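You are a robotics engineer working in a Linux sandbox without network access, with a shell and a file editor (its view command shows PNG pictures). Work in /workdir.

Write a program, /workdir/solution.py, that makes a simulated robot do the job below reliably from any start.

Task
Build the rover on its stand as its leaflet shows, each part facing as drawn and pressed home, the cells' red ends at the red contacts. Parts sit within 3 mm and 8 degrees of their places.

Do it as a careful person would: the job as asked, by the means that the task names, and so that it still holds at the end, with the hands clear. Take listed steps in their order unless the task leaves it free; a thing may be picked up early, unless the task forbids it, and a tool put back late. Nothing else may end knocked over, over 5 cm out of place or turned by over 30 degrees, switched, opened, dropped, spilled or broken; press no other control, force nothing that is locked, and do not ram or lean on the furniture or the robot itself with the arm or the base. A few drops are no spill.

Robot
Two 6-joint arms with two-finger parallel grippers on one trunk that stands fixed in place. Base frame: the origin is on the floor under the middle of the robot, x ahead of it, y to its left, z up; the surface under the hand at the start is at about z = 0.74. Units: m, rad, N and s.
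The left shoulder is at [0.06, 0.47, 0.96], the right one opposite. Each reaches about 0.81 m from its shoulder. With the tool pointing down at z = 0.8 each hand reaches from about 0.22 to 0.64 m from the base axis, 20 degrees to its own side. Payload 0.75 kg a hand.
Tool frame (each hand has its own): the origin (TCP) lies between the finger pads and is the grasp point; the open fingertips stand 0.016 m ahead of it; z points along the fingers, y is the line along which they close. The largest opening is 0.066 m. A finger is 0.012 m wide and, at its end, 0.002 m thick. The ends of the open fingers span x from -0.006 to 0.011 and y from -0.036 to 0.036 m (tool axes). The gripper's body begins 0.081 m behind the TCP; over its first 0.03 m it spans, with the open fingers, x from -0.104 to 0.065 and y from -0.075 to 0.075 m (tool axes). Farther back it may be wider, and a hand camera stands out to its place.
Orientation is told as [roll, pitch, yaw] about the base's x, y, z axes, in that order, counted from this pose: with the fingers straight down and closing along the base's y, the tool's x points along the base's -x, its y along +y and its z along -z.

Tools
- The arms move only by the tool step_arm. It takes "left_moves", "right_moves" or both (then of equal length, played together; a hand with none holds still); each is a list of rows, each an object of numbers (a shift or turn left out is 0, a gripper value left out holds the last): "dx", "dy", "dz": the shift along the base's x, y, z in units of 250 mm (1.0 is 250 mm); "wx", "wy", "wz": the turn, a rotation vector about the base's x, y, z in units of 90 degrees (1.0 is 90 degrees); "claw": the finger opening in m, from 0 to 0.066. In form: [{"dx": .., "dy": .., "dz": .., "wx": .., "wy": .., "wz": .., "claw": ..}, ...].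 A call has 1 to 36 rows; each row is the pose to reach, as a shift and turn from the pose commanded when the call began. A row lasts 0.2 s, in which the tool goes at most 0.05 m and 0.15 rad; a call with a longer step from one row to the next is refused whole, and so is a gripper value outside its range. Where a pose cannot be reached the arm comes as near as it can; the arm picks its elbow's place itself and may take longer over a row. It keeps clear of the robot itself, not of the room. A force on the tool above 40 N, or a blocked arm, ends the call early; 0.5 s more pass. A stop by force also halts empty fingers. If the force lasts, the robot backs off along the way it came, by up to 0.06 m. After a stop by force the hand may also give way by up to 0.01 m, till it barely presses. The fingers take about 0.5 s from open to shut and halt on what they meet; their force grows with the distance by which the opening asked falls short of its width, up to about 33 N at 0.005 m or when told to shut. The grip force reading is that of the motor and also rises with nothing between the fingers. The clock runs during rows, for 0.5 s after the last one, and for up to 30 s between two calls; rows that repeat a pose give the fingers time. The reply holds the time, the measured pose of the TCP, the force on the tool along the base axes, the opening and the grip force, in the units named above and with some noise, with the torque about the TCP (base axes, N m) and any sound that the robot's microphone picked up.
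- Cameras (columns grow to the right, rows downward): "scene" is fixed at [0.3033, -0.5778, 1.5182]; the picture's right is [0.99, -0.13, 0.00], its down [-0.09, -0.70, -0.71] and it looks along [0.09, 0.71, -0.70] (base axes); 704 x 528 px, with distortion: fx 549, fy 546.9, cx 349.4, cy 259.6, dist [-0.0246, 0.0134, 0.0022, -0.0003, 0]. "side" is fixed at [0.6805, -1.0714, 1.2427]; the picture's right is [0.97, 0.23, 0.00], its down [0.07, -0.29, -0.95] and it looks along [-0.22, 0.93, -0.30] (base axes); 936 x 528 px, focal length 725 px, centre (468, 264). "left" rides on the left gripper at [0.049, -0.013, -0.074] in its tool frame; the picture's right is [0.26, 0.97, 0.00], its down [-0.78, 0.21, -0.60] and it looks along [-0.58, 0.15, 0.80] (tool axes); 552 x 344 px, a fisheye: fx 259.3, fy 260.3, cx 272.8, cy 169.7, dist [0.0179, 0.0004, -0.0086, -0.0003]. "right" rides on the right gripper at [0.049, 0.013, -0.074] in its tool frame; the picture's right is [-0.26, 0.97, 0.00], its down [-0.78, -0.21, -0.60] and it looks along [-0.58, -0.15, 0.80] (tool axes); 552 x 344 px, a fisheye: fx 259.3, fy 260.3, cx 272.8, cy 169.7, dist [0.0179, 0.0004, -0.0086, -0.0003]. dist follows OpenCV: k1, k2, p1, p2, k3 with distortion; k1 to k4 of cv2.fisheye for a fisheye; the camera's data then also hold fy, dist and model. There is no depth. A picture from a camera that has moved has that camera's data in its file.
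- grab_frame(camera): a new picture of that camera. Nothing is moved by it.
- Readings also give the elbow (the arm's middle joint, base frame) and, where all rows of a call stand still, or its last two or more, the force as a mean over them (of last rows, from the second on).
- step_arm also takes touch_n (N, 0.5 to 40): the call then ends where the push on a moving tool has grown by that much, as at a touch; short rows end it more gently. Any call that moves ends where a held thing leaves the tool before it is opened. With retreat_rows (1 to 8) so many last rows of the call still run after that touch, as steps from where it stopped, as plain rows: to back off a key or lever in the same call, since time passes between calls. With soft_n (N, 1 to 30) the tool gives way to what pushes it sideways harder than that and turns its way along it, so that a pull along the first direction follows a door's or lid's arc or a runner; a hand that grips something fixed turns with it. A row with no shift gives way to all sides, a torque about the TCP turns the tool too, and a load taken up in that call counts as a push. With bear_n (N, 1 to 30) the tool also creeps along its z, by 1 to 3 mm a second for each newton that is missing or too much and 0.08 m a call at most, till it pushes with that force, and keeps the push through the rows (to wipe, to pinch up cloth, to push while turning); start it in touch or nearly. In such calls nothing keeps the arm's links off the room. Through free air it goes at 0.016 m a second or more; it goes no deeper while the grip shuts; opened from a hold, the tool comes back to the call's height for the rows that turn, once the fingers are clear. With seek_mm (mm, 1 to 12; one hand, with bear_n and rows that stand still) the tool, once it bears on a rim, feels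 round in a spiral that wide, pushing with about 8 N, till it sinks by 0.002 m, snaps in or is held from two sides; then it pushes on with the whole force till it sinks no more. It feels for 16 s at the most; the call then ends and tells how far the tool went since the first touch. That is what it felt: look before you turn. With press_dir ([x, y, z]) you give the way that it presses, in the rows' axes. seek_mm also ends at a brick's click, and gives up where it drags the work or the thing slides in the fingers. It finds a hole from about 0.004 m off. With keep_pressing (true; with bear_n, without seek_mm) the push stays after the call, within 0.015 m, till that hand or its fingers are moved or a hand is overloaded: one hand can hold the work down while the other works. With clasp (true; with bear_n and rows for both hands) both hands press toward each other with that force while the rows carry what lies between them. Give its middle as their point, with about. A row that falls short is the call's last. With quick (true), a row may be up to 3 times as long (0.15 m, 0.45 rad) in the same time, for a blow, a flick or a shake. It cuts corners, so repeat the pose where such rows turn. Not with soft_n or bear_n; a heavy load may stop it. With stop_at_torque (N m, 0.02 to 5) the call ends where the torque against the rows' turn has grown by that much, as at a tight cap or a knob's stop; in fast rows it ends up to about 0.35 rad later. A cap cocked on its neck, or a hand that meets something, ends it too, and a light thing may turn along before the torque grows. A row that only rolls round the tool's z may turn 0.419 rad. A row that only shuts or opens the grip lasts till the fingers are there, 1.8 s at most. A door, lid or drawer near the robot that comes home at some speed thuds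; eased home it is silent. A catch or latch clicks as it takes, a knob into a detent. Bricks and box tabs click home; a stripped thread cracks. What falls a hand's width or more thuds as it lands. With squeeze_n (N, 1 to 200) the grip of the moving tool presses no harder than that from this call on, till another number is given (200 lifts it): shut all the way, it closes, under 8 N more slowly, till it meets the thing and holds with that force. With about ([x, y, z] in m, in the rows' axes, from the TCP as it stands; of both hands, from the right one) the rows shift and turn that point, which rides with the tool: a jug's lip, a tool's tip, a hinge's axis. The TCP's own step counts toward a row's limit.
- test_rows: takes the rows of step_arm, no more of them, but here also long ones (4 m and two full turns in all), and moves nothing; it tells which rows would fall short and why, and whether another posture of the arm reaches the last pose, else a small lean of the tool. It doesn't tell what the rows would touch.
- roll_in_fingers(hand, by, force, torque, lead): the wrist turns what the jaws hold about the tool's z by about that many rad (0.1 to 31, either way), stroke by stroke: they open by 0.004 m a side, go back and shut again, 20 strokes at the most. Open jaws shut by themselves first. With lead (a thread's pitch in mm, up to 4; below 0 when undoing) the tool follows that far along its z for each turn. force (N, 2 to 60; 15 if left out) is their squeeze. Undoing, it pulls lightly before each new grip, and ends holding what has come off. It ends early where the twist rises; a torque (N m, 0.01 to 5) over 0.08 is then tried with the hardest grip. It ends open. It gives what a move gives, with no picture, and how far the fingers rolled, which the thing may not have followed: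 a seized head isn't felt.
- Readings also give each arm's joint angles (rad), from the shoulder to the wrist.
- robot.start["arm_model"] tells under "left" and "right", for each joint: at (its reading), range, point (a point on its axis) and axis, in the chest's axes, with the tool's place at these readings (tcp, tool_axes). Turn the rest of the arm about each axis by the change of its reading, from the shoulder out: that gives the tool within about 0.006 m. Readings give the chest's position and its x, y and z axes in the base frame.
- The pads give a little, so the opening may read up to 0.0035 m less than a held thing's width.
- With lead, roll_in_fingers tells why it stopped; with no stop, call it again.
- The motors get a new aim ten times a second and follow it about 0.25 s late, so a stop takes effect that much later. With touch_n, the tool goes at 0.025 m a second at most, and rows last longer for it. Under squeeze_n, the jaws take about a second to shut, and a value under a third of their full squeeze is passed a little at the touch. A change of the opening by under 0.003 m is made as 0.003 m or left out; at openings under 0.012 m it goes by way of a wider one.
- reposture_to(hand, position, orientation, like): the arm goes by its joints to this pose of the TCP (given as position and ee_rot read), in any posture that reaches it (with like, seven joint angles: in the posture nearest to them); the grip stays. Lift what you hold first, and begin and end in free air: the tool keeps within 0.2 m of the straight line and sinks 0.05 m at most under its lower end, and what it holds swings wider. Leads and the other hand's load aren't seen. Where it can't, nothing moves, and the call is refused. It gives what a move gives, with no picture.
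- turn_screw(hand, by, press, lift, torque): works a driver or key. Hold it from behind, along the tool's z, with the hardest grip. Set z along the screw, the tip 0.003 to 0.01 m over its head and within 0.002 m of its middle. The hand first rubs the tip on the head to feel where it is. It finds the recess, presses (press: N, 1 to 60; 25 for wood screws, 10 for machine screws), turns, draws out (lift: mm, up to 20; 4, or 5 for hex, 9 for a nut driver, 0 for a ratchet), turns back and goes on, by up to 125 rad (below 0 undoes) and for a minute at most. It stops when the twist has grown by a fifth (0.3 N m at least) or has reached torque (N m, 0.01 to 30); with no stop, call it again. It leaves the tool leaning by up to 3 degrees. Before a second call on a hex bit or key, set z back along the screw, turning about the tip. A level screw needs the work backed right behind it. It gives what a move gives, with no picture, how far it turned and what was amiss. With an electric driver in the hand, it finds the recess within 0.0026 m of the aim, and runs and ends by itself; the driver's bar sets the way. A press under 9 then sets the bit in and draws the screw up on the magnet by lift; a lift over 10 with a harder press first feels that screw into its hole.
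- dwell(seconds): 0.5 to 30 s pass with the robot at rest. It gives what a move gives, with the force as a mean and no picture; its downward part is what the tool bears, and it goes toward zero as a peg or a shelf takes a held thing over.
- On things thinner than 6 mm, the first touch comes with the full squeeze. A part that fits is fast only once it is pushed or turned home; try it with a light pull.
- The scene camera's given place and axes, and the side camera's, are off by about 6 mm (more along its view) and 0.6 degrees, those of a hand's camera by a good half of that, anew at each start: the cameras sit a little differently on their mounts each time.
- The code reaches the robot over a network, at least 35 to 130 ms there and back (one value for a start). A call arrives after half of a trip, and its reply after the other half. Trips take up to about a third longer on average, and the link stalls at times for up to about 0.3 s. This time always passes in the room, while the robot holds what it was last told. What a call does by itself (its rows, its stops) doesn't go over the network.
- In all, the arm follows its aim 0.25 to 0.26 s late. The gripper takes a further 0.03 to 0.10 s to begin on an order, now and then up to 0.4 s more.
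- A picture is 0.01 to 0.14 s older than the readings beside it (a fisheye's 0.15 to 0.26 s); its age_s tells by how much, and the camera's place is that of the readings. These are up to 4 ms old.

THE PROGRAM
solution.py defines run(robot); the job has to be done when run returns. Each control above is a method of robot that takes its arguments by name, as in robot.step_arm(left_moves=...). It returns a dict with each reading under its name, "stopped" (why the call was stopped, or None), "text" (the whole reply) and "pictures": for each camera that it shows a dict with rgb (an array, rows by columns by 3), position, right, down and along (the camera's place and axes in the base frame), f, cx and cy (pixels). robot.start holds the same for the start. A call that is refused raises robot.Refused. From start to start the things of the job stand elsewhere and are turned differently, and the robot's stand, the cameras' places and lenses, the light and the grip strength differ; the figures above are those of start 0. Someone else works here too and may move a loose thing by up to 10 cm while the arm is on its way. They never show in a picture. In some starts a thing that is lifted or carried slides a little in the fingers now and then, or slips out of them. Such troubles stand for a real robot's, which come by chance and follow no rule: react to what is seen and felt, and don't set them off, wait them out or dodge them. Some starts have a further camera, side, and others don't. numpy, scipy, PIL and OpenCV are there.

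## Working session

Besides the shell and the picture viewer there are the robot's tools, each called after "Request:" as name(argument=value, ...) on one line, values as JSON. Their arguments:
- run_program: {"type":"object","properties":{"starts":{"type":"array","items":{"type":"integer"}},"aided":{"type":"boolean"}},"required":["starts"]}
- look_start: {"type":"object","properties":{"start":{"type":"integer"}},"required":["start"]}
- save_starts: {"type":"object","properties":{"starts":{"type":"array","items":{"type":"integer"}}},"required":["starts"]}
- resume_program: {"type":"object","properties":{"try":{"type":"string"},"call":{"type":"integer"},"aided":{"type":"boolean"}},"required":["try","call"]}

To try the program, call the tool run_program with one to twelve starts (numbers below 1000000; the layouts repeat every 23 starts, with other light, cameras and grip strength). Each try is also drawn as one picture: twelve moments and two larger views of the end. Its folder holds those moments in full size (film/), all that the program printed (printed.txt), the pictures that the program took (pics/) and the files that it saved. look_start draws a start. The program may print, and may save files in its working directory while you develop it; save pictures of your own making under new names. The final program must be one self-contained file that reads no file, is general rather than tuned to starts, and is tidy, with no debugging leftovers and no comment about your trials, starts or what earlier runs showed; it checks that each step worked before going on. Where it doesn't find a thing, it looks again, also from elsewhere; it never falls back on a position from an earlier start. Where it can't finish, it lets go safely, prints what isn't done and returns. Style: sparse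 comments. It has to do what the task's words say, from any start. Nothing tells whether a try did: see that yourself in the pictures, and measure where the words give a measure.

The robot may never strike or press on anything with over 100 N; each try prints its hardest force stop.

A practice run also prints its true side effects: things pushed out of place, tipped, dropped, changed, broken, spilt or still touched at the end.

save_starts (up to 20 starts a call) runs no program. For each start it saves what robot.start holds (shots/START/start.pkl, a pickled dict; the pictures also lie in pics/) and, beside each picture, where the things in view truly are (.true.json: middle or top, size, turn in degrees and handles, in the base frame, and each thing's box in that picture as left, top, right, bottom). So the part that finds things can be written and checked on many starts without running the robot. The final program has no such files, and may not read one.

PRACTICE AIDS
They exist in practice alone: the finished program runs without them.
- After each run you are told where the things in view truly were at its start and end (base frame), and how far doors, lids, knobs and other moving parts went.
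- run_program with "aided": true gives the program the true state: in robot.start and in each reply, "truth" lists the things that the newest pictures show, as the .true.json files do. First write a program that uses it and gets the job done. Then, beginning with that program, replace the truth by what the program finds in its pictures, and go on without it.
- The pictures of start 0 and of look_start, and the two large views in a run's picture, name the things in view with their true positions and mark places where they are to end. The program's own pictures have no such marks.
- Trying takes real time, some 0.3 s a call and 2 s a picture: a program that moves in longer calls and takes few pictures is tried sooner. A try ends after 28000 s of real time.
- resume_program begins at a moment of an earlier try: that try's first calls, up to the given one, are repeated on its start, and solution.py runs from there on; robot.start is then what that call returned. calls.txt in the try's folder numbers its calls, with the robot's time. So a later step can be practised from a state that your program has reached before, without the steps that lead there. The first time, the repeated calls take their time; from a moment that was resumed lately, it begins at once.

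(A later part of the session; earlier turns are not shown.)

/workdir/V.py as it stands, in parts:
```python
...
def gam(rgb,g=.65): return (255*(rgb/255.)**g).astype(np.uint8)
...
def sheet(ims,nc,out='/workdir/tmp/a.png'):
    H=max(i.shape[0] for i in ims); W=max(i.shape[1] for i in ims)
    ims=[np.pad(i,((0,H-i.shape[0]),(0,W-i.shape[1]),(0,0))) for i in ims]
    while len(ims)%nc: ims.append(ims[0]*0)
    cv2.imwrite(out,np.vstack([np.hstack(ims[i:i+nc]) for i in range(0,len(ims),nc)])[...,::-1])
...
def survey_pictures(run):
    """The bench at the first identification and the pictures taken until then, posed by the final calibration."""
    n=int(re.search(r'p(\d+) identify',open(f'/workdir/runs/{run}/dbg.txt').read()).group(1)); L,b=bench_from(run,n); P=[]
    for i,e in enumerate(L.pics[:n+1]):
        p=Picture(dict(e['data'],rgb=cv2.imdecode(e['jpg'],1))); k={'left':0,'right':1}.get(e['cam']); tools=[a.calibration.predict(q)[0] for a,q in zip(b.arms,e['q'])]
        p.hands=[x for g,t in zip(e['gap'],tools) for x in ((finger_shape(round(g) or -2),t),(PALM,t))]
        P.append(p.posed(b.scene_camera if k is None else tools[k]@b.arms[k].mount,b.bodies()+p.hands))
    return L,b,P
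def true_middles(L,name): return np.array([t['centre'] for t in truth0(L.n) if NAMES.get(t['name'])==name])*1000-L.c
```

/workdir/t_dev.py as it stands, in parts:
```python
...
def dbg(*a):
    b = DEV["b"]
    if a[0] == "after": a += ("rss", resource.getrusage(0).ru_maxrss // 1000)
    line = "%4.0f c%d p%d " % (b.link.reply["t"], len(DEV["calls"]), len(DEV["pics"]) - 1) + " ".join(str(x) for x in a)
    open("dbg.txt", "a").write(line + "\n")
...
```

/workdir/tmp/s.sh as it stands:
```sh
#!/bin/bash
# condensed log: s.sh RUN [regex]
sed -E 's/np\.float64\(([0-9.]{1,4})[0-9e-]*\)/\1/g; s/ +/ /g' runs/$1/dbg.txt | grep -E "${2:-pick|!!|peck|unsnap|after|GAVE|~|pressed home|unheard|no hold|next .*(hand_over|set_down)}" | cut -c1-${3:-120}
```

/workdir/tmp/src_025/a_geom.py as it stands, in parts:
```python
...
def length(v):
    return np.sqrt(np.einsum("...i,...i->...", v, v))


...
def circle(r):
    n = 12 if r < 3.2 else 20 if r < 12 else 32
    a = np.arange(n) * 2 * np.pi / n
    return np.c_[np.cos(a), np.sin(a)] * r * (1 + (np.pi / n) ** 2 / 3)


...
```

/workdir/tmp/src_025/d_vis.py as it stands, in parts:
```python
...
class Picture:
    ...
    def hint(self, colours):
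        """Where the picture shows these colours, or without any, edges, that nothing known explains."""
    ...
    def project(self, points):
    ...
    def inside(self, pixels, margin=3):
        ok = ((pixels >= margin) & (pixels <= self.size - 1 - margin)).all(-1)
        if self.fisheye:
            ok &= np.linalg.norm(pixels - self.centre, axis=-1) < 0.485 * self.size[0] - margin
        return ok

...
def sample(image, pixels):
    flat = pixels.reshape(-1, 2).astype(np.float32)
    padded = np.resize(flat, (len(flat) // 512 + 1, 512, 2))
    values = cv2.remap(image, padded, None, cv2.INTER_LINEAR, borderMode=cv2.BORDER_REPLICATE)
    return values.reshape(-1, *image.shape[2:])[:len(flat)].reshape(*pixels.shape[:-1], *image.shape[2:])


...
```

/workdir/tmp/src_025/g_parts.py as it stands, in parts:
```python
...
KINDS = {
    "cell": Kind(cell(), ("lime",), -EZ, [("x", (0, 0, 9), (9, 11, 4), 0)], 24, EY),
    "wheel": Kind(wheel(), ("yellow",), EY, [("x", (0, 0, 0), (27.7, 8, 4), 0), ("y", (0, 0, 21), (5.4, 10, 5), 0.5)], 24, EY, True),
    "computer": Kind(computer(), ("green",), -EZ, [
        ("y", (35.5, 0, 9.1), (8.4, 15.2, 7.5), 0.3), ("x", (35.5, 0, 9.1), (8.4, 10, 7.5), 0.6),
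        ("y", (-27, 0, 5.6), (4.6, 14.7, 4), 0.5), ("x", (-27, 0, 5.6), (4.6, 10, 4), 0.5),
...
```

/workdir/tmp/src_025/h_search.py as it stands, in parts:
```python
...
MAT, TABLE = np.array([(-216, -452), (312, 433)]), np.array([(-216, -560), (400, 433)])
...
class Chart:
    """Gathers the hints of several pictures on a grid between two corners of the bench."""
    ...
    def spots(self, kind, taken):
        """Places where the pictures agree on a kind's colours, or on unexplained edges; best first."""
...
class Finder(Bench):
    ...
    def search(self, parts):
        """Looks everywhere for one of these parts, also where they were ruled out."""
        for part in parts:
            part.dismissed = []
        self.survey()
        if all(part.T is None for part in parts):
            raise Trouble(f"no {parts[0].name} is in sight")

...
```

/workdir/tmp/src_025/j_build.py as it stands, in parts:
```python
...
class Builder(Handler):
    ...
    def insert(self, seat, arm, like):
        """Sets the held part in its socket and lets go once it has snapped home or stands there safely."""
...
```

```bash
cd /workdir; for s in 70 91; do echo "=== $s"; bash tmp/s.sh 025_start$s "scanner" 150 | grep -v "grip\|watch\|peck\|after" | head -70; done
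```

```text
=== 70
 79 c41 p17 identify scanner [ 216. -428. 5.] [-0.2 -0.2] 4
 79 c41 p17 identify scanner [ 180. -432. 5.] [0. 0.] 4
 79 c41 p17 identify scanner [ 152. -408. 5.] [0. 0.] 4
 79 c41 p17 identify scanner [ 92. -432. 5.] [-0.1 -0.1] 4
 79 c41 p17 identify scanner [ 308. -432. 5.] [-0.3 -0.3] 4
 79 c41 p17 identify scanner [ 56. -416. 15.] [-0.3 -0.3] 4
 146 c65 p28 identify scanner [ 68. -516. 5.] [0.3 0.3] 4
 146 c65 p28 identify scanner [-112. -532. 5.] [0.5 0.5] 4
 146 c65 p28 identify scanner [ 216. -428. 5.] [-0. -0.] 4
 146 c65 p28 identify scanner [ 104. -512. 5.] [0.5 0.4] 4
 146 c65 p28 identify scanner [ 64. -480. 30.] [0.4 0.3] 4
 146 c65 p28 identify scanner [ 300. -432. 5.] [0.1 0.1] 4
 158 c69 p30 examine scanner [0.6 0.6 0.6] [0.53] (3.67, 0.17)
1105 c655 p160 examine scanner [0.7 0.6 0.6] [0.63] (12.9, 0.96)
1111 c657 p161 examine scanner [0.6 0.5 0.5] [0.45] (8.55, 0.08)
1111 c657 p161 lies scanner 586.0 27.2 0
1111 c657 p161 pick scanner right cost 0.8 (0, 0) 42.0 [ 0.1 0.5 -0.9] [ 0. 0. 27.] sunk -3.0 
1126 c666 p162 closed scanner [-0.6 0.6] gap 0.0 of 42.0 23.6
1129 c668 p162 !! the scanner isn't between the fingers
1136 c672 p164 examine scanner [0.3 0.2 0.2] [0.24] (8.18, 0.20)
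1139 c674 p165 examine scanner [0.2 0.2 0.1] [0.14] (16.1, 2.66)
1139 c674 p165 !! the scanner isn't where it was seen
1150 c680 p168 identify scanner [-112. -508. 5.] [0.4 0.4] 3
1150 c680 p168 identify scanner [ 60. -508. 5.] [0.4 0.4] 2
1150 c680 p168 identify scanner [ 52. -544. 5.] [0.4 0.3] 2
1150 c680 p168 identify scanner [ -28. -408. 5.] [0. 0.] 2
1150 c680 p168 identify scanner [ 32. -488. 30.] [0.3 0.3] 2
1150 c680 p168 identify scanner [ -32. -444. 5.] [-0.1 -0.1] 3
1158 c684 p170 examine scanner [0.2 0.2 0.2] [0.20] (8.49, 2.52)
1162 c686 p171 examine scanner [0.2 0.1 0.1] [0.14] (10.1, 0.02)
1162 c686 p171 identify scanner [ 60. -508. 5.] [0.5 0.4] 2
1162 c686 p171 identify scanner [ 52. -544. 5.] [0.2 0.2] 2
1162 c686 p171 identify scanner [ -28. -408. 5.] [0. 0.] 2
1162 c686 p171 identify scanner [ 32. -488. 30.] [0.4 0.4] 2
1162 c686 p171 identify scanner [ -32. -444. 5.] [-0.1 -0.1] 3
1162 c686 p171 identify scanner [ 24. -524. 30.] [0.3 0.2] 2
1172 c690 p173 examine scanner [0.3 0.2 0.2] [0.24] (8.54, 2.16)
1180 c693 p174 examine scanner [0.3 0.3 0.2] [0.19] (8.18, 1.51)
1180 c693 p174 identify scanner [ 52. -544. 5.] [0.2 0.1] 2
1180 c693 p174 identify scanner [ -28. -408. 5.] [0. 0.] 2
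1180 c693 p174 identify scanner [ 32. -516. 30.] [0.4 0.4] 2
1180 c693 p174 identify scanner [ -32. -444. 5.] [-0.1 -0.1] 3
1180 c693 p174 identify scanner [-120. -484. 5.] [0.3 0.3] 3
1180 c693 p174 identify scanner [ -4. -296. 5.] [-0.1 -0.1] 2
1190 c697 p176 examine scanner [0.4 0.3 0.3] [0.25] (9.21, 0.00)
1194 c699 p177 examine scanner [0.3 0.3 0.2] [0.19] (8.53, 0.00)
1194 c699 p177 identify scanner [-108. -560. 30.] [0.5 0.5] 3
1194 c699 p177 identify scanner [ -28. -408. 5.] [0. 0.] 2
1194 c699 p177 identify scanner [ 44. -560. 15.] [-0. -0.] 2
1194 c699 p177 identify scanner [ -32. -444. 5.] [-0.1 -0.1] 3
1194 c699 p177 identify scanner [-120. -484. 5.] [0.4 0.4] 3
1194 c699 p177 identify scanner [ -4. -296. 5.] [-0.1 -0.1] 2
1235 c719 p186 identify scanner [ -24. -404. 5.] [-0.1 -0.1] 4
1235 c719 p186 identify scanner [ 208. -432. 5.] [-0.3 -0.3] 4
1235 c719 p186 identify scanner [ 308. -416. 5.] [-0.3 -0.4] 4
1235 c719 p186 identify scanner [ 148. -400. 5.] [-0.2 -0.2] 4
1235 c719 p186 identify scanner [-108. 172. 5.] [0.2 0.1] 4
1235 c719 p186 identify scanner [-76. 140. 5.] [0.2 0.1] 4
1248 c723 p188 examine scanner [0.2 0.2 0.2] [0.12] (10.2, 0.74)
1252 c725 p189 examine scanner [0.1 0.1 0.1] [0.07] (12.1, 0.70)
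1252 c725 p189 identify scanner [ -24. -404. 5.] [-0.1 -0.1] 4
1252 c725 p189 identify scanner [ 208. -432. 5.] [-0.3 -0.3] 4
1252 c725 p189 identify scanner [ 308. -416. 5.] [-0.3 -0.3] 4
1252 c725 p189 identify scanner [ 148. -400. 5.] [-0.2 -0.2] 4
1252 c725 p189 identify scanner [ 60. -400. 5.] [-0.2 -0.2] 4
1252 c725 p189 identify scanner [ 148. -436. 5.] [-0.2 -0.2] 4
1295 c745 p198 identify scanner [-108. -560. 5.] [0.4 0.4] 4
1295 c745 p198 identify scanner [-112. -524. 5.] [0.3 0.3] 4
1295 c745 p198 identify scanner [ 116. -508. 5.] [0.2 0.2] 4
1295 c745 p198 identify scanner [ 212. -432. 5.] [-0.2 -0.2] 4
=== 91
 80 c40 p17 identify scanner [ 144. -404. 5.] [0.2 0.2] 4
 80 c40 p17 identify scanner [ 308. -424. 5.] [-0.1 -0.1] 4
 80 c40 p17 identify scanner [ -24. -400. 5.] [0.1 0.1] 4
 80 c40 p17 identify scanner [ 216. -432. 5.] [-0.1 -0.1] 4
 80 c40 p17 identify scanner [ 272. -432. 5.] [-0.1 -0.1] 4
 80 c40 p17 identify scanner [ 48. -408. 15.] [-0.2 -0.2] 4
 106 c44 p19 examine scanner [-0.3 -0.3 -0.3] [np.float64(-0.2865426227605076)] (23.1, 0.92)
 110 c46 p20 examine scanner [-0.4 -0.5 -0.5] [np.float64(-0.4793200447051464)] (18.0, 0.88)
 110 c46 p20 identify scanner [ 308. -424. 5.] [-0.1 -0.1] 4
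 110 c46 p20 identify scanner [ -24. -400. 5.] [0.1 0.1] 4
 110 c46 p20 identify scanner [ 216. -432. 5.] [-0.1 -0.1] 4
 110 c46 p20 identify scanner [ 272. -432. 5.] [-0.1 -0.1] 4
 110 c46 p20 identify scanner [ 48. -408. 15.] [-0.2 -0.2] 4
 110 c46 p20 identify scanner [ 308. -388. 30.] [-0.1 -0.1] 4
 148 c65 p29 identify scanner [ 56. -512. 5.] [0.3 0.3] 4
 148 c65 p29 identify scanner [-116. -528. 5.] [0.5 0.4] 4
 148 c65 p29 identify scanner [-100. -560. 30.] [0.4 0.4] 4
 148 c65 p29 identify scanner [ 300. -424. 5.] [0. 0.] 4
 148 c65 p29 identify scanner [ -24. -404. 5.] [-0.1 -0.1] 4
 148 c65 p29 identify scanner [ 216. -432. 5.] [-0.1 -0.1] 4
 162 c69 p31 examine scanner [0.6 0.5 0.5] [0.47] (5.52, 0.06)
 916 c545 p136 examine scanner [0.4 0.3 0.3] [0.33] (3.33, 2.57)
 925 c548 p137 examine scanner [0.4 0.4 0.4] [0.34] (4.27, 0.18)
 925 c548 p137 !! the scanner isn't where it was seen
 937 c554 p140 identify scanner [ 56. -540. 5.] [0.4 0.4] 1
 937 c554 p140 identify scanner [ 60. -504. 5.] [0.3 0.2] 2
 937 c554 p140 identify scanner [ -44. -428. 30.] [0.1 0.1] 3
 937 c554 p140 identify scanner [-104. -400. 5.] [-0.1 -0.1] 3
 937 c554 p140 identify scanner [-112. -504. 5.] [0.3 0.3] 2
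 937 c554 p140 identify scanner [ -8. -424. 30.] [0.2 0.2] 2
 953 c559 p142 examine scanner [0.2 0.2 0.2] [0.20] (27.6, 2.45)
 959 c561 p143 examine scanner [ 0.2 0. -0. ] [np.float64(-0.03753996243028621)] (29.2, 0.07)
 959 c561 p143 identify scanner [ 48. -512. 15.] [0.3 0.2] 2
 959 c561 p143 identify scanner [ -44. -428. 30.] [0.1 0.1] 3
 959 c561 p143 identify scanner [-104. -400. 5.] [-0.1 -0.1] 3
 959 c561 p143 identify scanner [-112. -504. 5.] [0.3 0.3] 2
 959 c561 p143 identify scanner [ -8. -424. 30.] [0.2 0.2] 2
 959 c561 p143 identify scanner [ -28. -396. 5.] [0.2 0.1] 2
 967 c565 p145 examine scanner [0.4 0.4 0.4] [0.37] (10.3, 1.57)
 972 c567 p146 examine scanner [0.4 0.4 0.4] [0.39] (12.8, 0.68)
 978 c571 p148 examine scanner [0.5 0.4 0.4] [0.43] (1.77, 0.18)
 982 c573 p149 examine scanner [0.4 0.4 0.4] [0.40] (1.97, 0.17)
 982 c573 p149 lies scanner 579.6 41.7 0
 982 c573 p149 pick scanner right cost 0.5 (0, 0) 42.0 [ 0.5 -0.1 -0.9] [ 0. 0. 27.] sunk -0.2 
 997 c583 p150 closed scanner [-0.5 0.2] gap 10.6 of 42.0 33.2
1001 c585 p150 !! the scanner isn't between the fingers
1007 c589 p152 examine scanner [0.4 0.4 0.4] [0.36] (5.78, 2.42)
1010 c591 p153 examine scanner [0.4 0.3 0.3] [0.34] (4.35, 2.40)
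1010 c591 p153 !! the scanner isn't where it was seen
1019 c597 p156 identify scanner [ 60. -508. 5.] [0.4 0.4] 3
1019 c597 p156 identify scanner [-112. -504. 5.] [0.3 0.2] 2
1019 c597 p156 identify scanner [ 40. -424. 30.] [0.2 0.1] 3
1019 c597 p156 identify scanner [ -36. -424. 30.] [0. 0.] 3
1019 c597 p156 identify scanner [-120. -408. 15.] [-0.2 -0.2] 3
1019 c597 p156 identify scanner [ 28. -524. 30.] [0.4 0.4] 3
1030 c601 p158 examine scanner [0.5 0.5 0.5] [0.49] (12.4, 1.28)
1038 c604 p159 examine scanner [0.4 0.3 0.3] [0.21] (18.1, 2.46)
1045 c608 p161 examine scanner [0.4 0.4 0.4] [0.31] (7.07, 1.46)
1049 c610 p162 examine scanner [0.2 0.2 0.2] [0.21] (5.61, 0.02)
1049 c610 p162 !! the scanner isn't where it was seen
1060 c616 p165 identify scanner [ 115.2 -532. 5. ] [0.4 0.4] 2
1060 c616 p165 identify scanner [ -16.8 -412. 15. ] [0. 0.] 3
1060 c616 p165 identify scanner [ 139.2 -412. 15. ] [0.1 0.1] 2
1060 c616 p165 identify scanner [ 107.2 -496. 30. ] [0.1 0.1] 3
1060 c616 p165 identify scanner [-112.8 -400. 5. ] [-0.1 -0.1] 3
1060 c616 p165 identify scanner [ 99.2 -412. 15. ] [ 0. -0.] 3
1070 c620 p167 examine scanner [0.2 0.2 0.2] [0.13] (8.52, 0.09)
1077 c623 p168 examine scanner [0.2 0.2 0.1] [0.06] (4.07, 0.06)
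1077 c623 p168 identify scanner [ -16.8 -412. 15. ] [0. 0.] 3
1077 c623 p168 identify scanner [ 139.2 -412. 15. ] [0.1 0.1] 2
```

```bash
cd /workdir; cat > tmp/sc.py <<'E'
import sys; sys.path.insert(0,'/workdir')
from V import *
run,name=sys.argv[1:3]
L,b,P=survey_pictures(run); X=true_middles(L,name)[0]; print(X)
ims=[]; kind=KINDS[name]
for i,p in enumerate(P):
    if i<9 and i!=0: continue
    c=p.project(X)[0]; h=p.hint(kind.keys)
    im=gam(p.rgb).copy(); im=np.hstack([im,np.dstack([np.uint8(255*np.sqrt(h).clip(0,1))]*3)])
    for dx in (0,p.size[0]): cv2.circle(im,(int(c[0])+dx,int(c[1])),22,(255,0,0),1)
    cv2.putText(im,'p%d'%i,(3,14),0,.5,(255,255,0),1)
    if p.inside(c[None])[0]: ims.append(cv2.resize(im,(980,306 if p.fisheye else 368)))
sheet(ims[:8],2)
E
OMP_NUM_THREADS=1 python tmp/sc.py 025_start70 scanner; grep -n "def scanner" -A8 src/c_models.py; grep -n "def bench" -A22 src/c_models.py;  grep -n "def next_station" -A6 src/c_models.py
```

```text
[-90. -96.  18.]
112:def scanner():
113-    return [rod("black", (0, 0), [(6.0, 0), (6.0, 12.0)]),
114-            rod("white", (0, 0), [(21.0, 12.0), (21.0, 21.8)]),
115-            rod("black", (0, 0), [(19.3, 21.8), (19.3, 28.8)]),
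116-            rod("white", (0, 0), [(21.0, 28.8), (21.0, 33.8), (19.1, 36.0)])]
117-
118-
119-def bumper():
120-    return [box("black", (0, 0), (2.6, 15.0), (0, 8.0)),
50:def bench():
51-    return [box("mat", (112.5, 0), (304.5, 393.5), (-1.0, 0), corner=20.0),
52-            box("slate", (112.5, -846), (304.5, 393.5), (-1.0, 0), corner=20.0),
53-            box("wood", (150, -400), (367, 833), (-30, -1.0))]
54-
55-
56-def next_station():
57-    return [box("blind", (150, -730), (367, 230), (0, 120)), box("blind", (360, -750), (160, 220), (120, 280))]
58-
59-
60-def back_wall():
61-    return [box("paper", (540, 0), (10, 1500), (-700, 900))]
62-
63-
64-def leaflet():
65-    return [box("paper", (0, 0), (1.5, 213.5), (0, 299.0))]
66-
67-
68-def leaflet_foot():
69-    return [box("paper", (95.5, 0), (95.5, 213.5), (0, 2.0))]
70-
71-
72-def cell():
56:def next_station():
57-    return [box("blind", (150, -730), (367, 230), (0, 120)), box("blind", (360, -750), (160, 220), (120, 280))]
58-
59-
60-def back_wall():
61-    return [box("paper", (540, 0), (10, 1500), (-700, 900))]
62-
```

View /workdir/tmp/a.png

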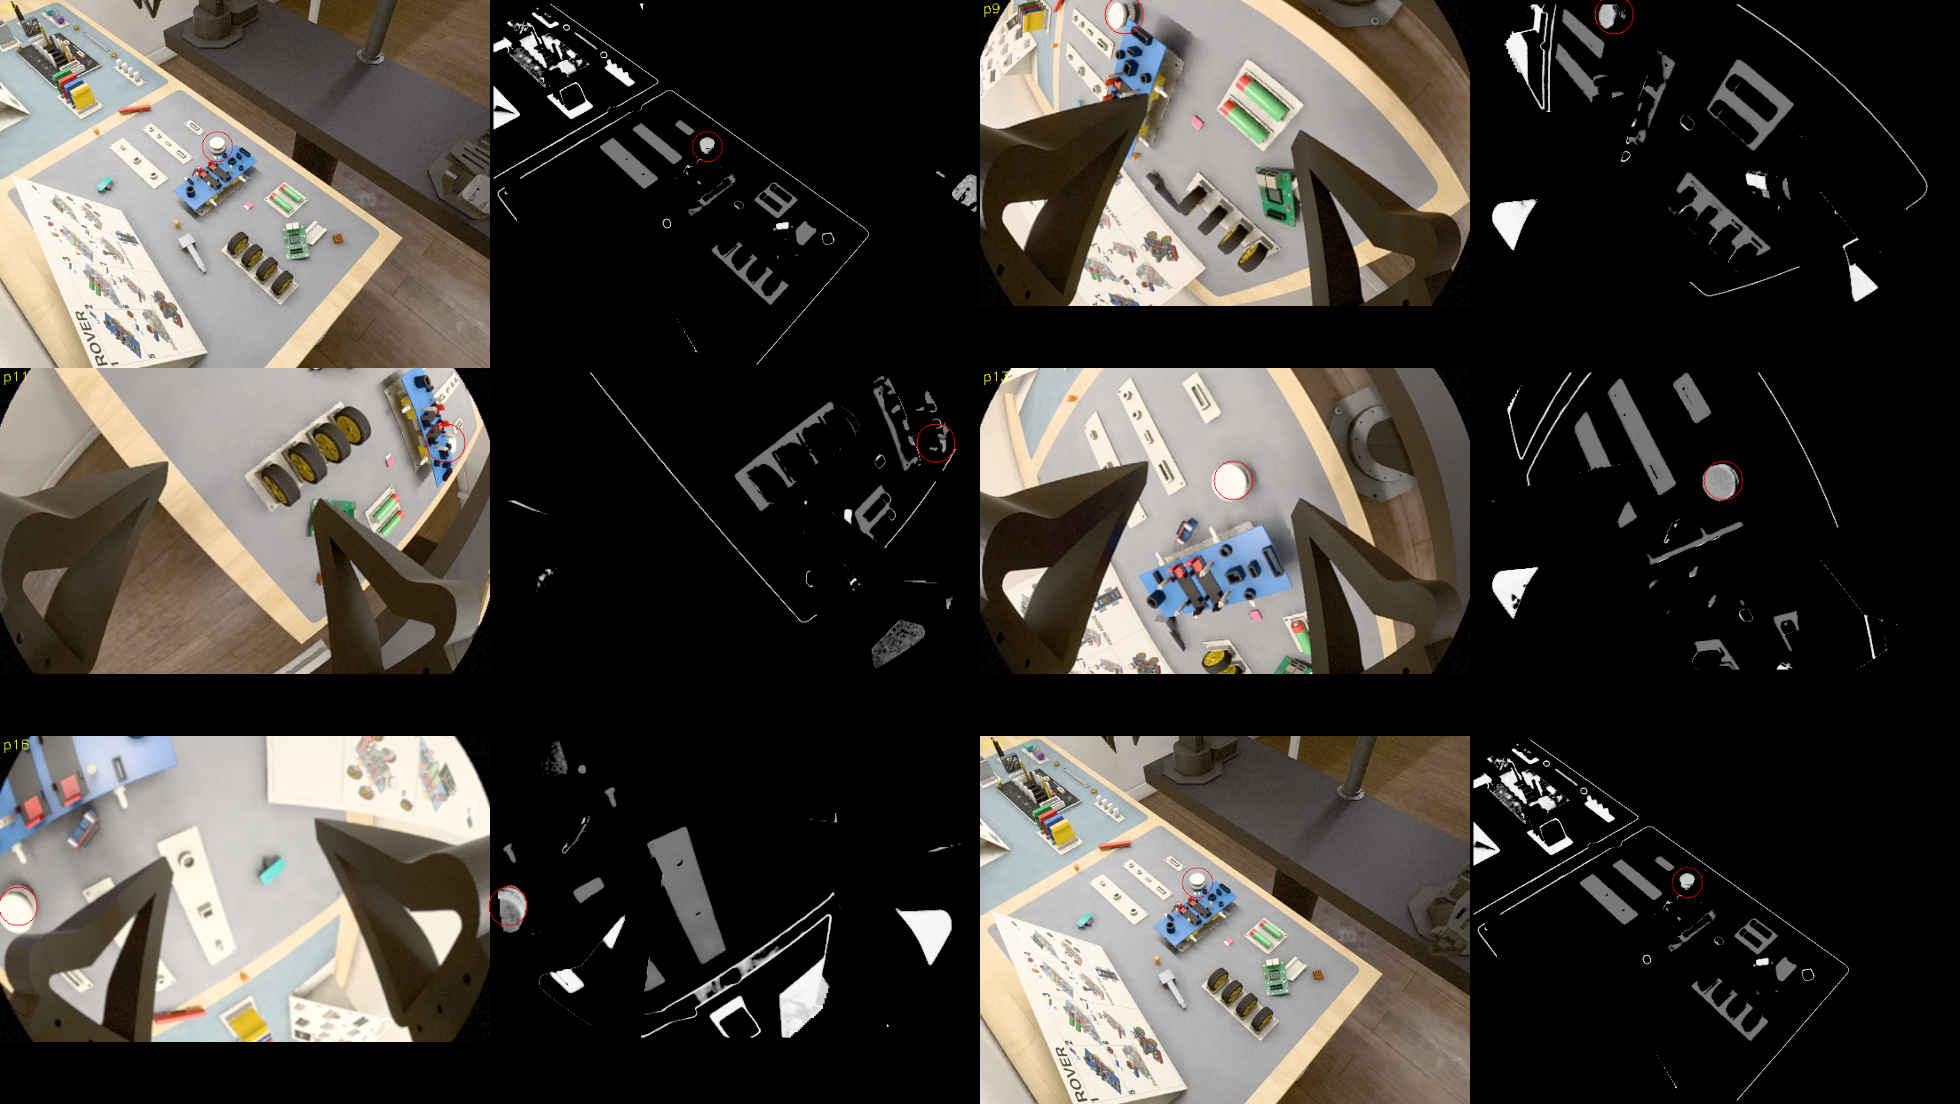

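```bash
cd /workdir; cat > tmp/sc2.py <<'E'
import sys; sys.path.insert(0,'/workdir')
from V import *
run,name=sys.argv[1:3]
L,b,P=survey_pictures(run); X=true_middles(L,name)[0]; kind=KINDS[name]
C=Chart(P[9:]+P[:9],b.easel,MAT)
for p in b.parts: p.T=None
value=np.zeros(len(C.points))
k=np.argmin(length(C.points-X*(1,1,0)-(0,0,30)))
for picture,(index,pixels,weight) in zip(C.pictures,C.rays):
    h=sample(picture.hint(kind.keys),pixels); value[index]+=weight*np.sqrt(h)
    if k in index: j=np.flatnonzero(index==k)[0]; print('%.2f w %.2f'%(h[j],weight[j]),picture.grey)
value=(value/C.weight)**2*(1-C.points[:,2]/400); print(value[k])
V=np.array([cv2.GaussianBlur(l,(0,0),kind.shape.radius/16+.3) for l in value.reshape(C.size)])
print(V.ravel()[k],V.max())
sheet([cv2.resize(np.dstack([np.uint8(255*np.sqrt(l/V.max()))]*3),None,fx=3,fy=3) for l in V[:4]],2)
print(C.spots(kind,[]))
E
OMP_NUM_THREADS=1 python tmp/sc2.py 025_start70 scanner; head -22 runs/025_start70/dbg.txt | cut -c1-100
```

```text
0.57 w 0.66 [149.33 144.04 141.  ]
0.33 w 0.97 [163.52 157.38 155.33]
0.25 w 0.97 [187.35 184.24 179.84]
0.65 w 0.50 [151.57 150.06 149.96]
0.59 w 0.50 [153.11 151.85 151.36]
0.34 w 1.00 [160.2  154.1  151.68]
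0.46 w 0.73 [151.51 145.27 142.63]
0.54 w 1.00 [137.25 132.42 130.96]
0.00 w 1.00 [188.63 184.55 180.  ]
0.00 w 1.00 [182.58 178.33 173.85]
0.00 w 0.89 [174.98 170.64 165.89]
0.01 w 0.93 [179.27 175.02 170.38]
0.14725465794928136
0.14937584248999505 0.37014768101156786
[array([ 216., -428.,    5.]), array([-36., 228.,  15.]), array([ 152., -404.,    5.]), array([ 180., -432.,    5.]), array([  92., -432.,    5.]), array([ 308., -432.,    5.])]
   5 c3 p0 station 0 1.967397511833577 [465.3 -19.9 740. ]
  79 c41 p17 identify computer [ -4. 268.   5.] [1.7 1.4] 4
  79 c41 p17 identify bumper [ -32. -392.   15.] [1.4 1.4] 4
  79 c41 p17 identify motor board [ 16. -64.   5.] [0.9 0.8] 4
  79 c41 p17 identify range sensor [ 216. -216.   15.] [1.1 1.1] 4
  79 c41 p17 identify fuse [-16. 104.   5.] [1.8 1.8] 4
  79 c41 p17 identify heat sink [-96. 328.   5.] [1.4 1.4] 4
  79 c41 p17 identify lamp [152.  16.   5.] [0.8 0.8] 4
  79 c41 p17 identify lamp [ 120. -404.   15.] [0.5 0.5] 4
  79 c41 p17 identify scanner [ 216. -428.    5.] [-0.2 -0.2] 4
  79 c41 p17 identify scanner [ 180. -432.    5.] [0. 0.] 4
  79 c41 p17 identify scanner [ 152. -408.    5.] [0. 0.] 4
  79 c41 p17 identify scanner [  92. -432.    5.] [-0.1 -0.1] 4
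  79 c41 p17 identify scanner [ 308. -432.    5.] [-0.3 -0.3] 4
  79 c41 p17 identify scanner [  56. -416.   15.] [-0.3 -0.3] 4
  79 c41 p17 identify mast [-92. -84.   5.] [0.2 0.2] 4
  79 c41 p17 identify mast [-100.   40.    5.] [0.1 0.1] 4
  79 c41 p17 identify mast [ 8. 56.  5.] [0. 0.] 4
  79 c41 p17 identify mast [48. 56.  5.] [0. 0.] 4
  79 c41 p17 identify mast [152.  92.   5.] [1.1 1. ] 4
 108 c45 p19 examine lamp [0.9 0.9 0.9] [np.float64(0.517184028324015)] (np.float64(2.07906443402207
 146 c65 p28 identify scanner [  68. -516.    5.] [0.3 0.3] 4
```

```bash
cd /workdir; cat > tmp/es.py <<'E'
import glob,re,collections,numpy as np
good=collections.defaultdict(list); bad=collections.defaultdict(list); mg=collections.defaultdict(list)
for f in sorted(glob.glob('/workdir/runs/019*/dbg.txt')+glob.glob('/workdir/runs/02[25]*/dbg.txt')):
    last=None
    for l in open(f):
        m=re.search(r'examine ([a-z ]+) \[ *(-?[\d.]+)',l)
        if m: last=(m.group(1),float(m.group(2)))
        elif last and re.search(r'grip '+last[0],l): good[last[0]].append(last[1]); last=None
        elif last and re.search(r"!! the .*(isn't between|can't get)",l): bad[last[0]].append(last[1]); last=None
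for k in good: print(k,len(good[k]),np.percentile(good[k],[0,5,10,25,50,90]).round(1),sorted(bad[k]))
E
python tmp/es.py; for s in 70 78 81 82; do echo "=== $s"; bash tmp/s.sh 025_start$s "!!|GAVE|~ stop|rake|thud|pop|stroke|heard: [^s]" 170 | head -$([ $s = 70 ] && echo 0 || echo 30); done
```

```text
cell 50 [1.4 1.4 1.4 1.4 1.5 1.5] []
fuse 46 [1.5 1.6 1.6 1.7 1.8 2. ] [1.8, 1.8, 1.9, 1.9, 1.9]
lamp 53 [0.8 0.9 0.9 1.  1.  1. ] []
computer 32 [1.2 1.4 1.4 1.6 2.1 2.3] []
heat sink 24 [1.7 1.8 1.9 1.9 2.1 2.3] [1.7]
motor board 26 [0.9 1.  1.  1.1 1.2 1.4] [1.3, 1.3]
scanner 25 [0.6 0.7 0.9 1.  1.1 1.4] [0.4, 0.5, 0.5, 0.6, 0.6, 0.6, 0.7, 0.8, 0.8]
bumper 36 [1.4 1.5 1.5 1.6 1.7 1.8] []
range sensor 26 [0.6 0.8 1.2 1.3 1.4 1.5] [1.2, 1.3, 1.3, 1.3, 1.4, 1.4, 1.4, 1.4, 1.5]
mast 49 [0.5 0.6 0.7 0.8 0.9 1.1] [0.4, 0.5, 0.6, 0.6, 0.6, 0.6, 0.7, 0.7, 0.7, 0.7, 0.7, 0.7, 0.7, 0.9]
wheel 109 [1.  1.1 1.2 1.2 1.3 1.8] []
=== 70
=== 78
 214 c132 p39 rake fuse [ 269.6 -227.7 2.4] [(None, 25.0), ('bumper', 4.8), ('mast', 7.5)]
 246 c153 p43 next bumper right [('stroke', 4.1)]
 262 c163 p44 stroke bumper right [-91.9 -91.9 0. ] height 1.4
 290 c174 p47 !! the fuse isn't where it was seen
 314 c183 p50 ~ stopped in row 13 (right hand): the held thing left the tool; the commanded pose is now the measured one stopped in row 13 (right hand): the held thing le
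 317 c183 p50 !! the arm was stopped on its way
 317 c184 p51 !! the bumper has slipped out
 334 c194 p56 rake fuse [ 248.8 -265.6 2.4] [(None, 25.0), ('bumper', 5.1), ('mast', 7.1)]
 363 c212 p60 next bumper right [('stroke', 3.7)]
 378 c222 p61 stroke bumper right [-70.7 -70.7 0. ] height 1.0
 401 c233 p64 !! the fuse isn't where it was seen
 781 c481 p119 !! the heat sink isn't between the fingers
 790 c487 p122 !! the heat sink isn't where it was seen
 910 c569 p142 ~ stopped in row 16 (left hand): the held thing left the tool; the commanded pose is now the measured one heard: thud | stopped in row 16 (left hand): the 
 914 c569 p142 !! the arm was stopped on its way
 914 c570 p143 !! the motor board has slipped out
1073 c652 p182 GAVE UP motor board no motor board is in sight
1270 c778 p210 rake range sensor [151.7 40.2 7.4] [(None, 25.0), ('mast', 19.5)]
1310 c799 p214 next mast right [('stroke', inf), ('set_down', 19.6)]
1354 c828 p219 next mast left [('stroke', 10.6), ('hand_over', 25.9), ('set_down', 18.1)]
1371 c839 p220 stroke mast left [ 33.6 125.6 0. ] height 4.4
1402 c851 p223 !! the range sensor isn't where it was seen
1429 c860 p226 ~ stopped in row 19 (left hand): the held thing left the tool; the commanded pose is now the measured one stopped in row 19 (left hand): the held thing lef
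1433 c860 p226 !! the arm was stopped on its way
1433 c861 p227 !! the mast has slipped out
1457 c872 p232 rake range sensor [184.9 156.7 7.4] [(None, 25.0), ('mast', 8.0)]
1487 c889 p235 !! the mast isn't between the fingers
1511 c906 p239 next mast left [('stroke', 7.0)]
1531 c917 p240 stroke mast left [ 0. 130. 0.] height -0.6
1556 c928 p243 !! the range sensor isn't where it was seen
=== 81
 235 c139 p41 !! the fuse can't be reached
 242 c143 p43 !! the fuse can't be reached
 479 c295 p76 !! the fuse doesn't go in
 583 c365 p92 !! the fuse doesn't go in
 627 c392 p97 !! the fingers can't get round the fuse
 644 c404 p100 !! the fingers can't get round the fuse
 667 c419 p103 !! the fingers can't get round the fuse
 694 c436 p106 !! the fingers can't get round the fuse
 715 c450 p109 !! the fingers can't get round the fuse
 715 c450 p109 GAVE UP fuse the fingers can't get round the fuse
 764 c485 p116 ~ None heard: pop
1240 c803 p191 rake range sensor [ 135.6 -151.6 10. ] [(None, 25.0), ('mast', 11.0)]
1274 c823 p196 next mast right [('stroke', 10.6), ('hand_over', 20.9), ('set_down', 15.7)]
1295 c835 p197 stroke mast right [ 33.6 -125.6 0. ] height 6.1
1318 c844 p199 rake range sensor [ 185.9 -250.6 7.8] [(None, 25.0), ('mast', 0.0)]
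1318 c844 p199 next mast right [('stroke', inf), ('set_down', 16.6)]
1378 c878 p205 next mast right [('stroke', 10.6), ('set_down', 16.3)]
1398 c888 p206 stroke mast right [-34.6 20. 0. ] height -0.9
=== 82
 110 c47 p20 rake mast [169.5 27. 9.3] [(None, 25.0), ('bumper', 16.6)]
 150 c66 p24 next bumper right [('stroke', inf), ('hand_over', 16.3), ('set_down', 19.4)]
 180 c84 p27 next bumper left [('stroke', 8.7), ('hand_over', 13.7), ('set_down', 19.9)]
 195 c94 p28 stroke bumper left [-18.1 67.6 0. ] height -1.0
 380 c220 p56 ~ stopped in row 1 (left hand): the force on the tool passed its limit at 40 N (the readings are from after the stop); the commanded pose is now the measure
 383 c221 p56 !! the fuse sat askew in the fingers
 569 c345 p86 !! the fuse doesn't go in
 975 c642 p155 !! the scanner isn't where it was seen
1198 c787 p186 !! the fingers can't get round the range sensor
```

```bash
cd /workdir; for f in runs/019*/ runs/022*/ runs/025*/; do r=$(basename $f); bash tmp/s.sh $r "(pick|closed|grip|!! the).* range sensor" 150 | grep -A2 pick | grep -v "^--" | sed -E "s/^ *[0-9]+ c[0-9]+ //; s/range sensor//" | paste -sd' ' | sed -E 's/ p[0-9]+ (closed|grip|!!)/ \1/g; s/ (p[0-9]+ pick)/\n\1/g' | sed "s/^/${r:0:3}${r:9} /" | cut -c1-170; done; grep -n "def range_sensor" -A8 src/c_models.py
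```

```text
01915 p141 pick  left cost 14.6 (0, -12) 45.0 [-0.9 0. -0.5] [ 2.1 0. 15.2] sunk 0.4  closed  [0. 0.2] gap 42.7 of 45.0 32.9 grip  0.96 gap 42.7 [ 0.5 -0. -0.5 -11.4 -0.2
01915 p146 pick  right cost 8.3 (0, 0) 10.0 [-1. 0. 0.3] [2.3 0. 4.8] sunk 0.4  closed  [0.4 0.7] gap 8.9 of 10.0 33.2 grip  1.67 gap 8.9 [ 1.3 -0.1 0.9 -0.2 1.5 0.6] 
01916 p178 pick  right cost 13.9 (0, 0) 45.0 [-0.9 0. -0.5] [ 0. 0. 21.5] sunk 0.9  closed  [-1.7 0.3] gap 43.9 of 45.0 33.3 grip  1.62 gap 43.9 [-0.1 -0. 0.2 0.6 0.2 0.4
01916 p183 pick  right cost 8.2 (0, 0) 10.0 [-0.9 0. 0.5] [2.1 0. 4.2] sunk 0.3  closed  [ 0.8 -0.4] gap 9.0 of 10.0 32.7 grip  0.39 gap 9.0 [-1.3 0.1 -0.2 0.4 -0.9 -0.5]
01918 p152 pick  right cost 8.2 (0, 0) 10.0 [-0.9 0. 0.5] [2.1 0. 4.2] sunk 0.6  closed  [-0.2 -0.5] gap 8.9 of 10.0 33.1 grip  0.38 gap 8.9 [-1.4 0.1 0.7 -0.3 -3.5 -0. ]
01921 p137 pick  right cost 13.7 (0, 0) 45.0 [-1. 0. -0.3] [ 0. 0. 21.5] sunk -0.6  closed  [-0.6 1.2] gap 43.7 of 45.0 33.2 grip  1.46 gap 43.7 [-0.1 -0.1 -0.3 0.1 0.2 -
01921 p142 pick  right cost 8.2 (0, 0) 10.0 [-0.9 0. 0.5] [2.1 0. 4.2] sunk 0.4  closed  [ 1. -1.4] gap 8.8 of 10.0 33.4 grip  0.32 gap 8.8 [-1.4 -0. -0.5 -0.2 1.6 0.3] 
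01925 p169 pick  right cost 7.7 (0, 0) 14.8 [0. 0.5 0.9] [-6.2 12.4 20.8] sunk 1.0  closed  [ 1.9 -0.5] gap 13.9 of 14.8 33.1 grip  0.44 gap 13.9 [-0.7 0.3 -0.1 0.4 0.5 1
01932 p224 pick  left cost 22.4 (24, 18) 45.0 [-1. 0. -0.3] [ 3.5 0. 22.4] sunk 1.2  closed  [ 1.3 -1.3] gap 0.0 of 45.0 25.4 !! the  isn't between the fingers
01932 p244 pick  left cost 11.9 (0, 0) 45.0 [-1. 0. 0.] [ 0. 0. 21.5] sunk -2.4  closed  [ 2.2 -0.3] gap 43.8 of 45.0 32.6 grip  1.44 gap 43.8 [-0.8 0.3 -1. -0.2 0.1 -0. 
01935 p179 pick  right cost 18.9 (24, 0) 10.0 [-0.7 0. 0.7] [1.7 0. 3.7] sunk 0.2  closed  [-3.3 0. ] gap 0.0 of 10.0 26.1 !! the  isn't between the fingers
01935 p182 pick  right cost 26.4 (-24, -18) 45.0 [-0.9 0. -0.5] [ 3.1 0. 23.3] sunk 0.9  closed  [-1.9 -0.7] gap 10.0 of 45.0 33.0 !! the  isn't between the fingers
01935 p200 pick  right cost 15.2 (0, 0) 10.0 [-0.9 0. 0.5] [2.1 0. 4.2] sunk 0.4  closed  [-0.6 -0.2] gap 8.8 of 10.0 33.1 grip  1.41 gap 8.8 [ 2.8 0.1 0.6 0.4 -1.2 -0.3]
01936 p240 pick  right cost 11.4 (0, -12) 10.0 [-1. 0. 0.] [3.6 0. 5.4] sunk 1.7  closed  [-2.9 -1. ] gap 0.0 of 10.0 22.7 !! the  isn't between the fingers
01936 p243 pick  right cost 11.2 (0, 12) 10.0 [-1. 0. 0.3] [3.5 0. 4.5] sunk 0.5  closed  [1.9 2.5] gap 9.0 of 10.0 33.3 grip  0.37 gap 9.0 [-0.7 -0.7 1. 2.7 -5.2 -4.1] 
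02246 p136 pick  left cost 11.8 (0, 0) 45.0 [-1. 0. 0.3] [ 0. 0. 21.5] sunk 0.2  closed  [1.5 1.3] gap 43.8 of 45.0 33.0 grip  1.35 gap 43.8 [-0.6 -0. -0. 0. -0.1 -0.2] 
02250 p156 pick  right cost 8.3 (0, 0) 10.0 [-1. 0. 0.3] [2.3 0. 4.8] sunk 0.7  closed  [-0.9 -2.2] gap 0.0 of 10.0 24.5 !! the  isn't between the fingers
02250 p159 pick  right cost 8.3 (0, 0) 10.0 [-0.9 0. 0.5] [2.1 0. 4.2] sunk 0.1  closed  [-0.2 -1.3] gap 9.0 of 10.0 31.8 grip  0.37 gap 9.0 [-0.8 -0.2 -0. -0.1 0.8 -1.2]
02252 p139 pick  right cost 11.5 (0, 0) 45.0 [-0.7 0. 0.7] [ 0. 0. 21.5] sunk -0.4  closed  [-0.7 1.1] gap 43.8 of 45.0 33.7 grip  0.97 gap 43.8 [-0. -0.1 -0. 0. -0.3 -0.
02254 p132 pick  right cost 15.4 (24, -18) 10.0 [-0.9 0. 0.5] [2.1 0. 4.2] sunk 1.1  closed  [-1. -0.8] gap 0.0 of 10.0 25.8 !! the  isn't between the fingers
02254 p154 pick  right cost 8.2 (0, 0) 10.0 [-0.9 0. 0.5] [2.1 0. 4.2] sunk 0.1  closed  [-0.4 -1.7] gap 8.8 of 10.0 33.0 grip  0.40 gap 8.8 [ -0.7 -0.2 4.7 -1. -17.9 -0.
02256 p139 pick  right cost 8.2 (0, 0) 10.0 [-1. 0. 0.3] [2.3 0. 4.8] sunk 0.7  closed  [-1.4 0.2] gap 9.0 of 10.0 32.9 grip  1.70 gap 9.0 [-0. -0. 0.1 0.9 0.5 -0.2] 
02260 p203 pick  right cost 8.2 (0, 0) 10.0 [-1. 0. 0.3] [2.3 0. 4.8] sunk 0.5  closed  [-0.4 0.6] gap 9.0 of 10.0 33.1 grip  1.69 gap 9.0 [ 2.1 0. 0.3 1. -0.4 -0.6] 
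02265 p201 pick  right cost 8.2 (0, 0) 10.0 [-0.9 0. 0.5] [2.1 0. 4.2] sunk 1.2  closed  [-0.6 -0.1] gap 9.0 of 10.0 32.6 grip  0.40 gap 9.0 [-1.8 -0. 0.5 -0.3 -0.2 -1.5]
02266 p163 pick  right cost 11.9 (0, 0) 45.0 [-1. 0. 0.3] [ 0. 0. 21.5] sunk 0.5  closed  [-0.1 1.6] gap 43.9 of 45.0 27.3 grip  1.46 gap 43.9 [-0.1 -0.1 0.2 0. -0.5 -0.1
02570 p281 pick  right cost 15.9 (24, -18) 10.0 [-1. 0. 0.3] [2.3 0. 4.8] sunk -0.5  closed  [-0.3 1.4] gap 0.0 of 10.0 25.7 !! the  isn't between the fingers
02570 p284 pick  right cost 11.8 (24, 0) 10.0 [-0.7 0. 0.7] [1.7 0. 3.7] sunk 0.1  closed  [-1.6 -0.2] gap 0.0 of 10.0 26.1 !! the  isn't between the fingers
02571 p254 pick  right cost 7.7 (0, 0) 14.8 [0. 0.5 0.9] [-6.2 12.4 20.8] sunk 1.0  closed  [2.1 1.2] gap 13.9 of 14.8 33.3 grip  0.47 gap 13.9 [-1. -0.1 0.1 -0.8 1.1 0.2
02572 p158 pick  right cost 8.2 (0, 0) 10.0 [-0.9 0. 0.5] [2.1 0. 4.2] sunk 0.9  closed  [ 4.2 -0.3] gap 8.7 of 10.0 32.0 grip  1.36 gap 8.7 [1.1 0. 0.6 0.9 0.1 0.5] 
02574 p155 pick  right cost 8.2 (0, 0) 10.0 [-0.9 0. 0.5] [2.1 0. 4.2] sunk 1.3  closed  [-1.7 -0.4] gap 8.8 of 10.0 32.7 grip  0.39 gap 8.8 [-1. 0.1 0.3 0.2 0.3 0.1] 
02578 p250 pick  left cost 8.2 (0, 0) 10.0 [-0.9 0. 0.5] [2.1 0. 4.2] sunk 0.6  closed  [ 1.9 -0.4] gap 8.9 of 10.0 33.2 grip  1.35 gap 8.9 [1.5 0. 0.9 0.3 1.4 0.2] 
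02581 p211 pick  right cost 15.2 (0, 0) 10.0 [-0.9 0. 0.5] [2.1 0. 4.2] sunk -0.1  closed  [ 5. -1.1] gap 9.1 of 10.0 32.7 grip  1.36 gap 9.1 [ 2.6 -0. 0.4 0.4 0.1 -0.8] 
02582 p185 pick  right cost 11.3 (0, -12) 10.0 [-1. 0. 0.] [3.6 0. 5.4] sunk 1.0  !! the fingers can't get round the 
02582 p188 pick  right cost 11.4 (0, 12) 10.0 [-1. 0. 0.3] [3.5 0. 4.5] sunk 0.8  closed  [1.2 1.4] gap 9.0 of 10.0 28.8 grip  0.40 gap 9.0 [-1.7 -0.4 0.2 2.8 -2.4 -3.8] 
02591 p321 pick  right cost 8.2 (0, 0) 10.0 [-0.9 0. 0.5] [2.1 0. 4.2] sunk 0.3  closed  [-0.1 0.1] gap 8.9 of 10.0 33.1 grip  0.33 gap 8.9 [-2.6 -0. -0.2 0.2 1. 0.2] 
131:def range_sensor():
132-    return [box("black", (0, 0), (1.2, 5.0), (0, 11.0)),
133-            box("teal", (0, 0), (1.2, 22.5), (11.0, 32.0))] + [
134-        rod("silver", (y, 21.8), [(8.0, -13.6), (8.0, -1.2)], axis="x") for y in (-13.0, 13.0)]
135-
136-
137-def wheel():
138-    return [rod("black", (0, 0), [(26.2, -9.7), (27.7, -8.0), (27.7, 8.0), (26.2, 9.7)], 21.1, axis="y"),
139-            rod("yellow", (0, 0), [(21.1, -8.9), (21.1, 8.9)], 5.9, axis="y"),
```

```bash
cd /workdir; bash tmp/s.sh 025_start70 "range sensor" 150 | sed -n 1,22p; cat tmp/ps.py; OMP_NUM_THREADS=1 python tmp/ps.py 025_start70 281 282 284 285 286 293
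```

```text
 79 c41 p17 identify range sensor [ 216. -216. 15.] [1.1 1.1] 4
1753 c985 p281 examine range sensor [1.5 1.5 1.5] [1.22] (1.50, 0.06)
1753 c985 p281 lies range sensor 373.4 128.6 0
1753 c985 p281 pick range sensor right cost 15.9 (24, -18) 10.0 [-1. 0. 0.3] [2.3 0. 4.8] sunk -0.5 
1776 c1001 p282 closed range sensor [-0.3 1.4] gap 0.0 of 10.0 25.7
1780 c1003 p282 !! the range sensor isn't between the fingers
1785 c1007 p284 examine range sensor [1.4 1.1 1.1] [0.33] (17.2, 0.52)
1785 c1007 p284 lies range sensor 389.6 149.1 0
1785 c1007 p284 pick range sensor right cost 11.8 (24, 0) 10.0 [-0.7 0. 0.7] [1.7 0. 3.7] sunk 0.1 
1804 c1018 p285 closed range sensor [-1.6 -0.2] gap 0.0 of 10.0 26.1
1808 c1020 p285 !! the range sensor isn't between the fingers
1815 c1024 p287 examine range sensor [-0.5 -0.5 -0.5] [np.float64(-0.47825992123037986)] (19.1, 1.39)
1824 c1027 p288 examine range sensor [-0.6 -0.6 -0.6] [np.float64(-0.60220417042468)] (31.1, 3.13)
1824 c1027 p288 !! the range sensor isn't where it was seen
1837 c1033 p291 identify range sensor [ 378.6 -182.5 5. ] [1. 1.] 1
1848 c1038 p293 examine range sensor [1.5 1.5 1.5] [0.71] (0.68, 0.07)
1848 c1038 p293 lies range sensor 501.3 170.6 0
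1848 c1038 p293 rake range sensor [ 378.1 -175.2 14.7] [(None, 25.0), ('mast', 27.4)]
1848 c1038 p293 !! the range sensor can't be reached
1857 c1042 p295 examine range sensor [1.4 1.3 1.3] [0.93] (1.71, 0.05)
1857 c1042 p295 lies range sensor 499.9 170.2 0
1857 c1042 p295 rake range sensor [ 376.8 -175.2 14.7] [(None, 25.0), ('mast', 27.4)]
# sheet of whole pictures with the believed outlines: ps.py RUN i j k ...
import sys; sys.path.insert(0,'/workdir')
from V import *
L=Log(sys.argv[1]); ims=[]
for i in map(int,sys.argv[2:]):
    p=L.pic(i); outl=[Outline(p,s,T,[b for b in p.bodies if b[1] is not T],3) for s,T in p.bodies if s is CHASSIS or any(s is k.shape for k in KINDS.values())]
    im=overlay(p,[o for o in outl if len(o.pixels)],1.4 if p.rgb.shape[1]<600 else 1.1); cv2.putText(im,'p%d'%i,(3,14),0,.5,(255,255,0),1); ims.append(im)
sheet(ims,2)
```

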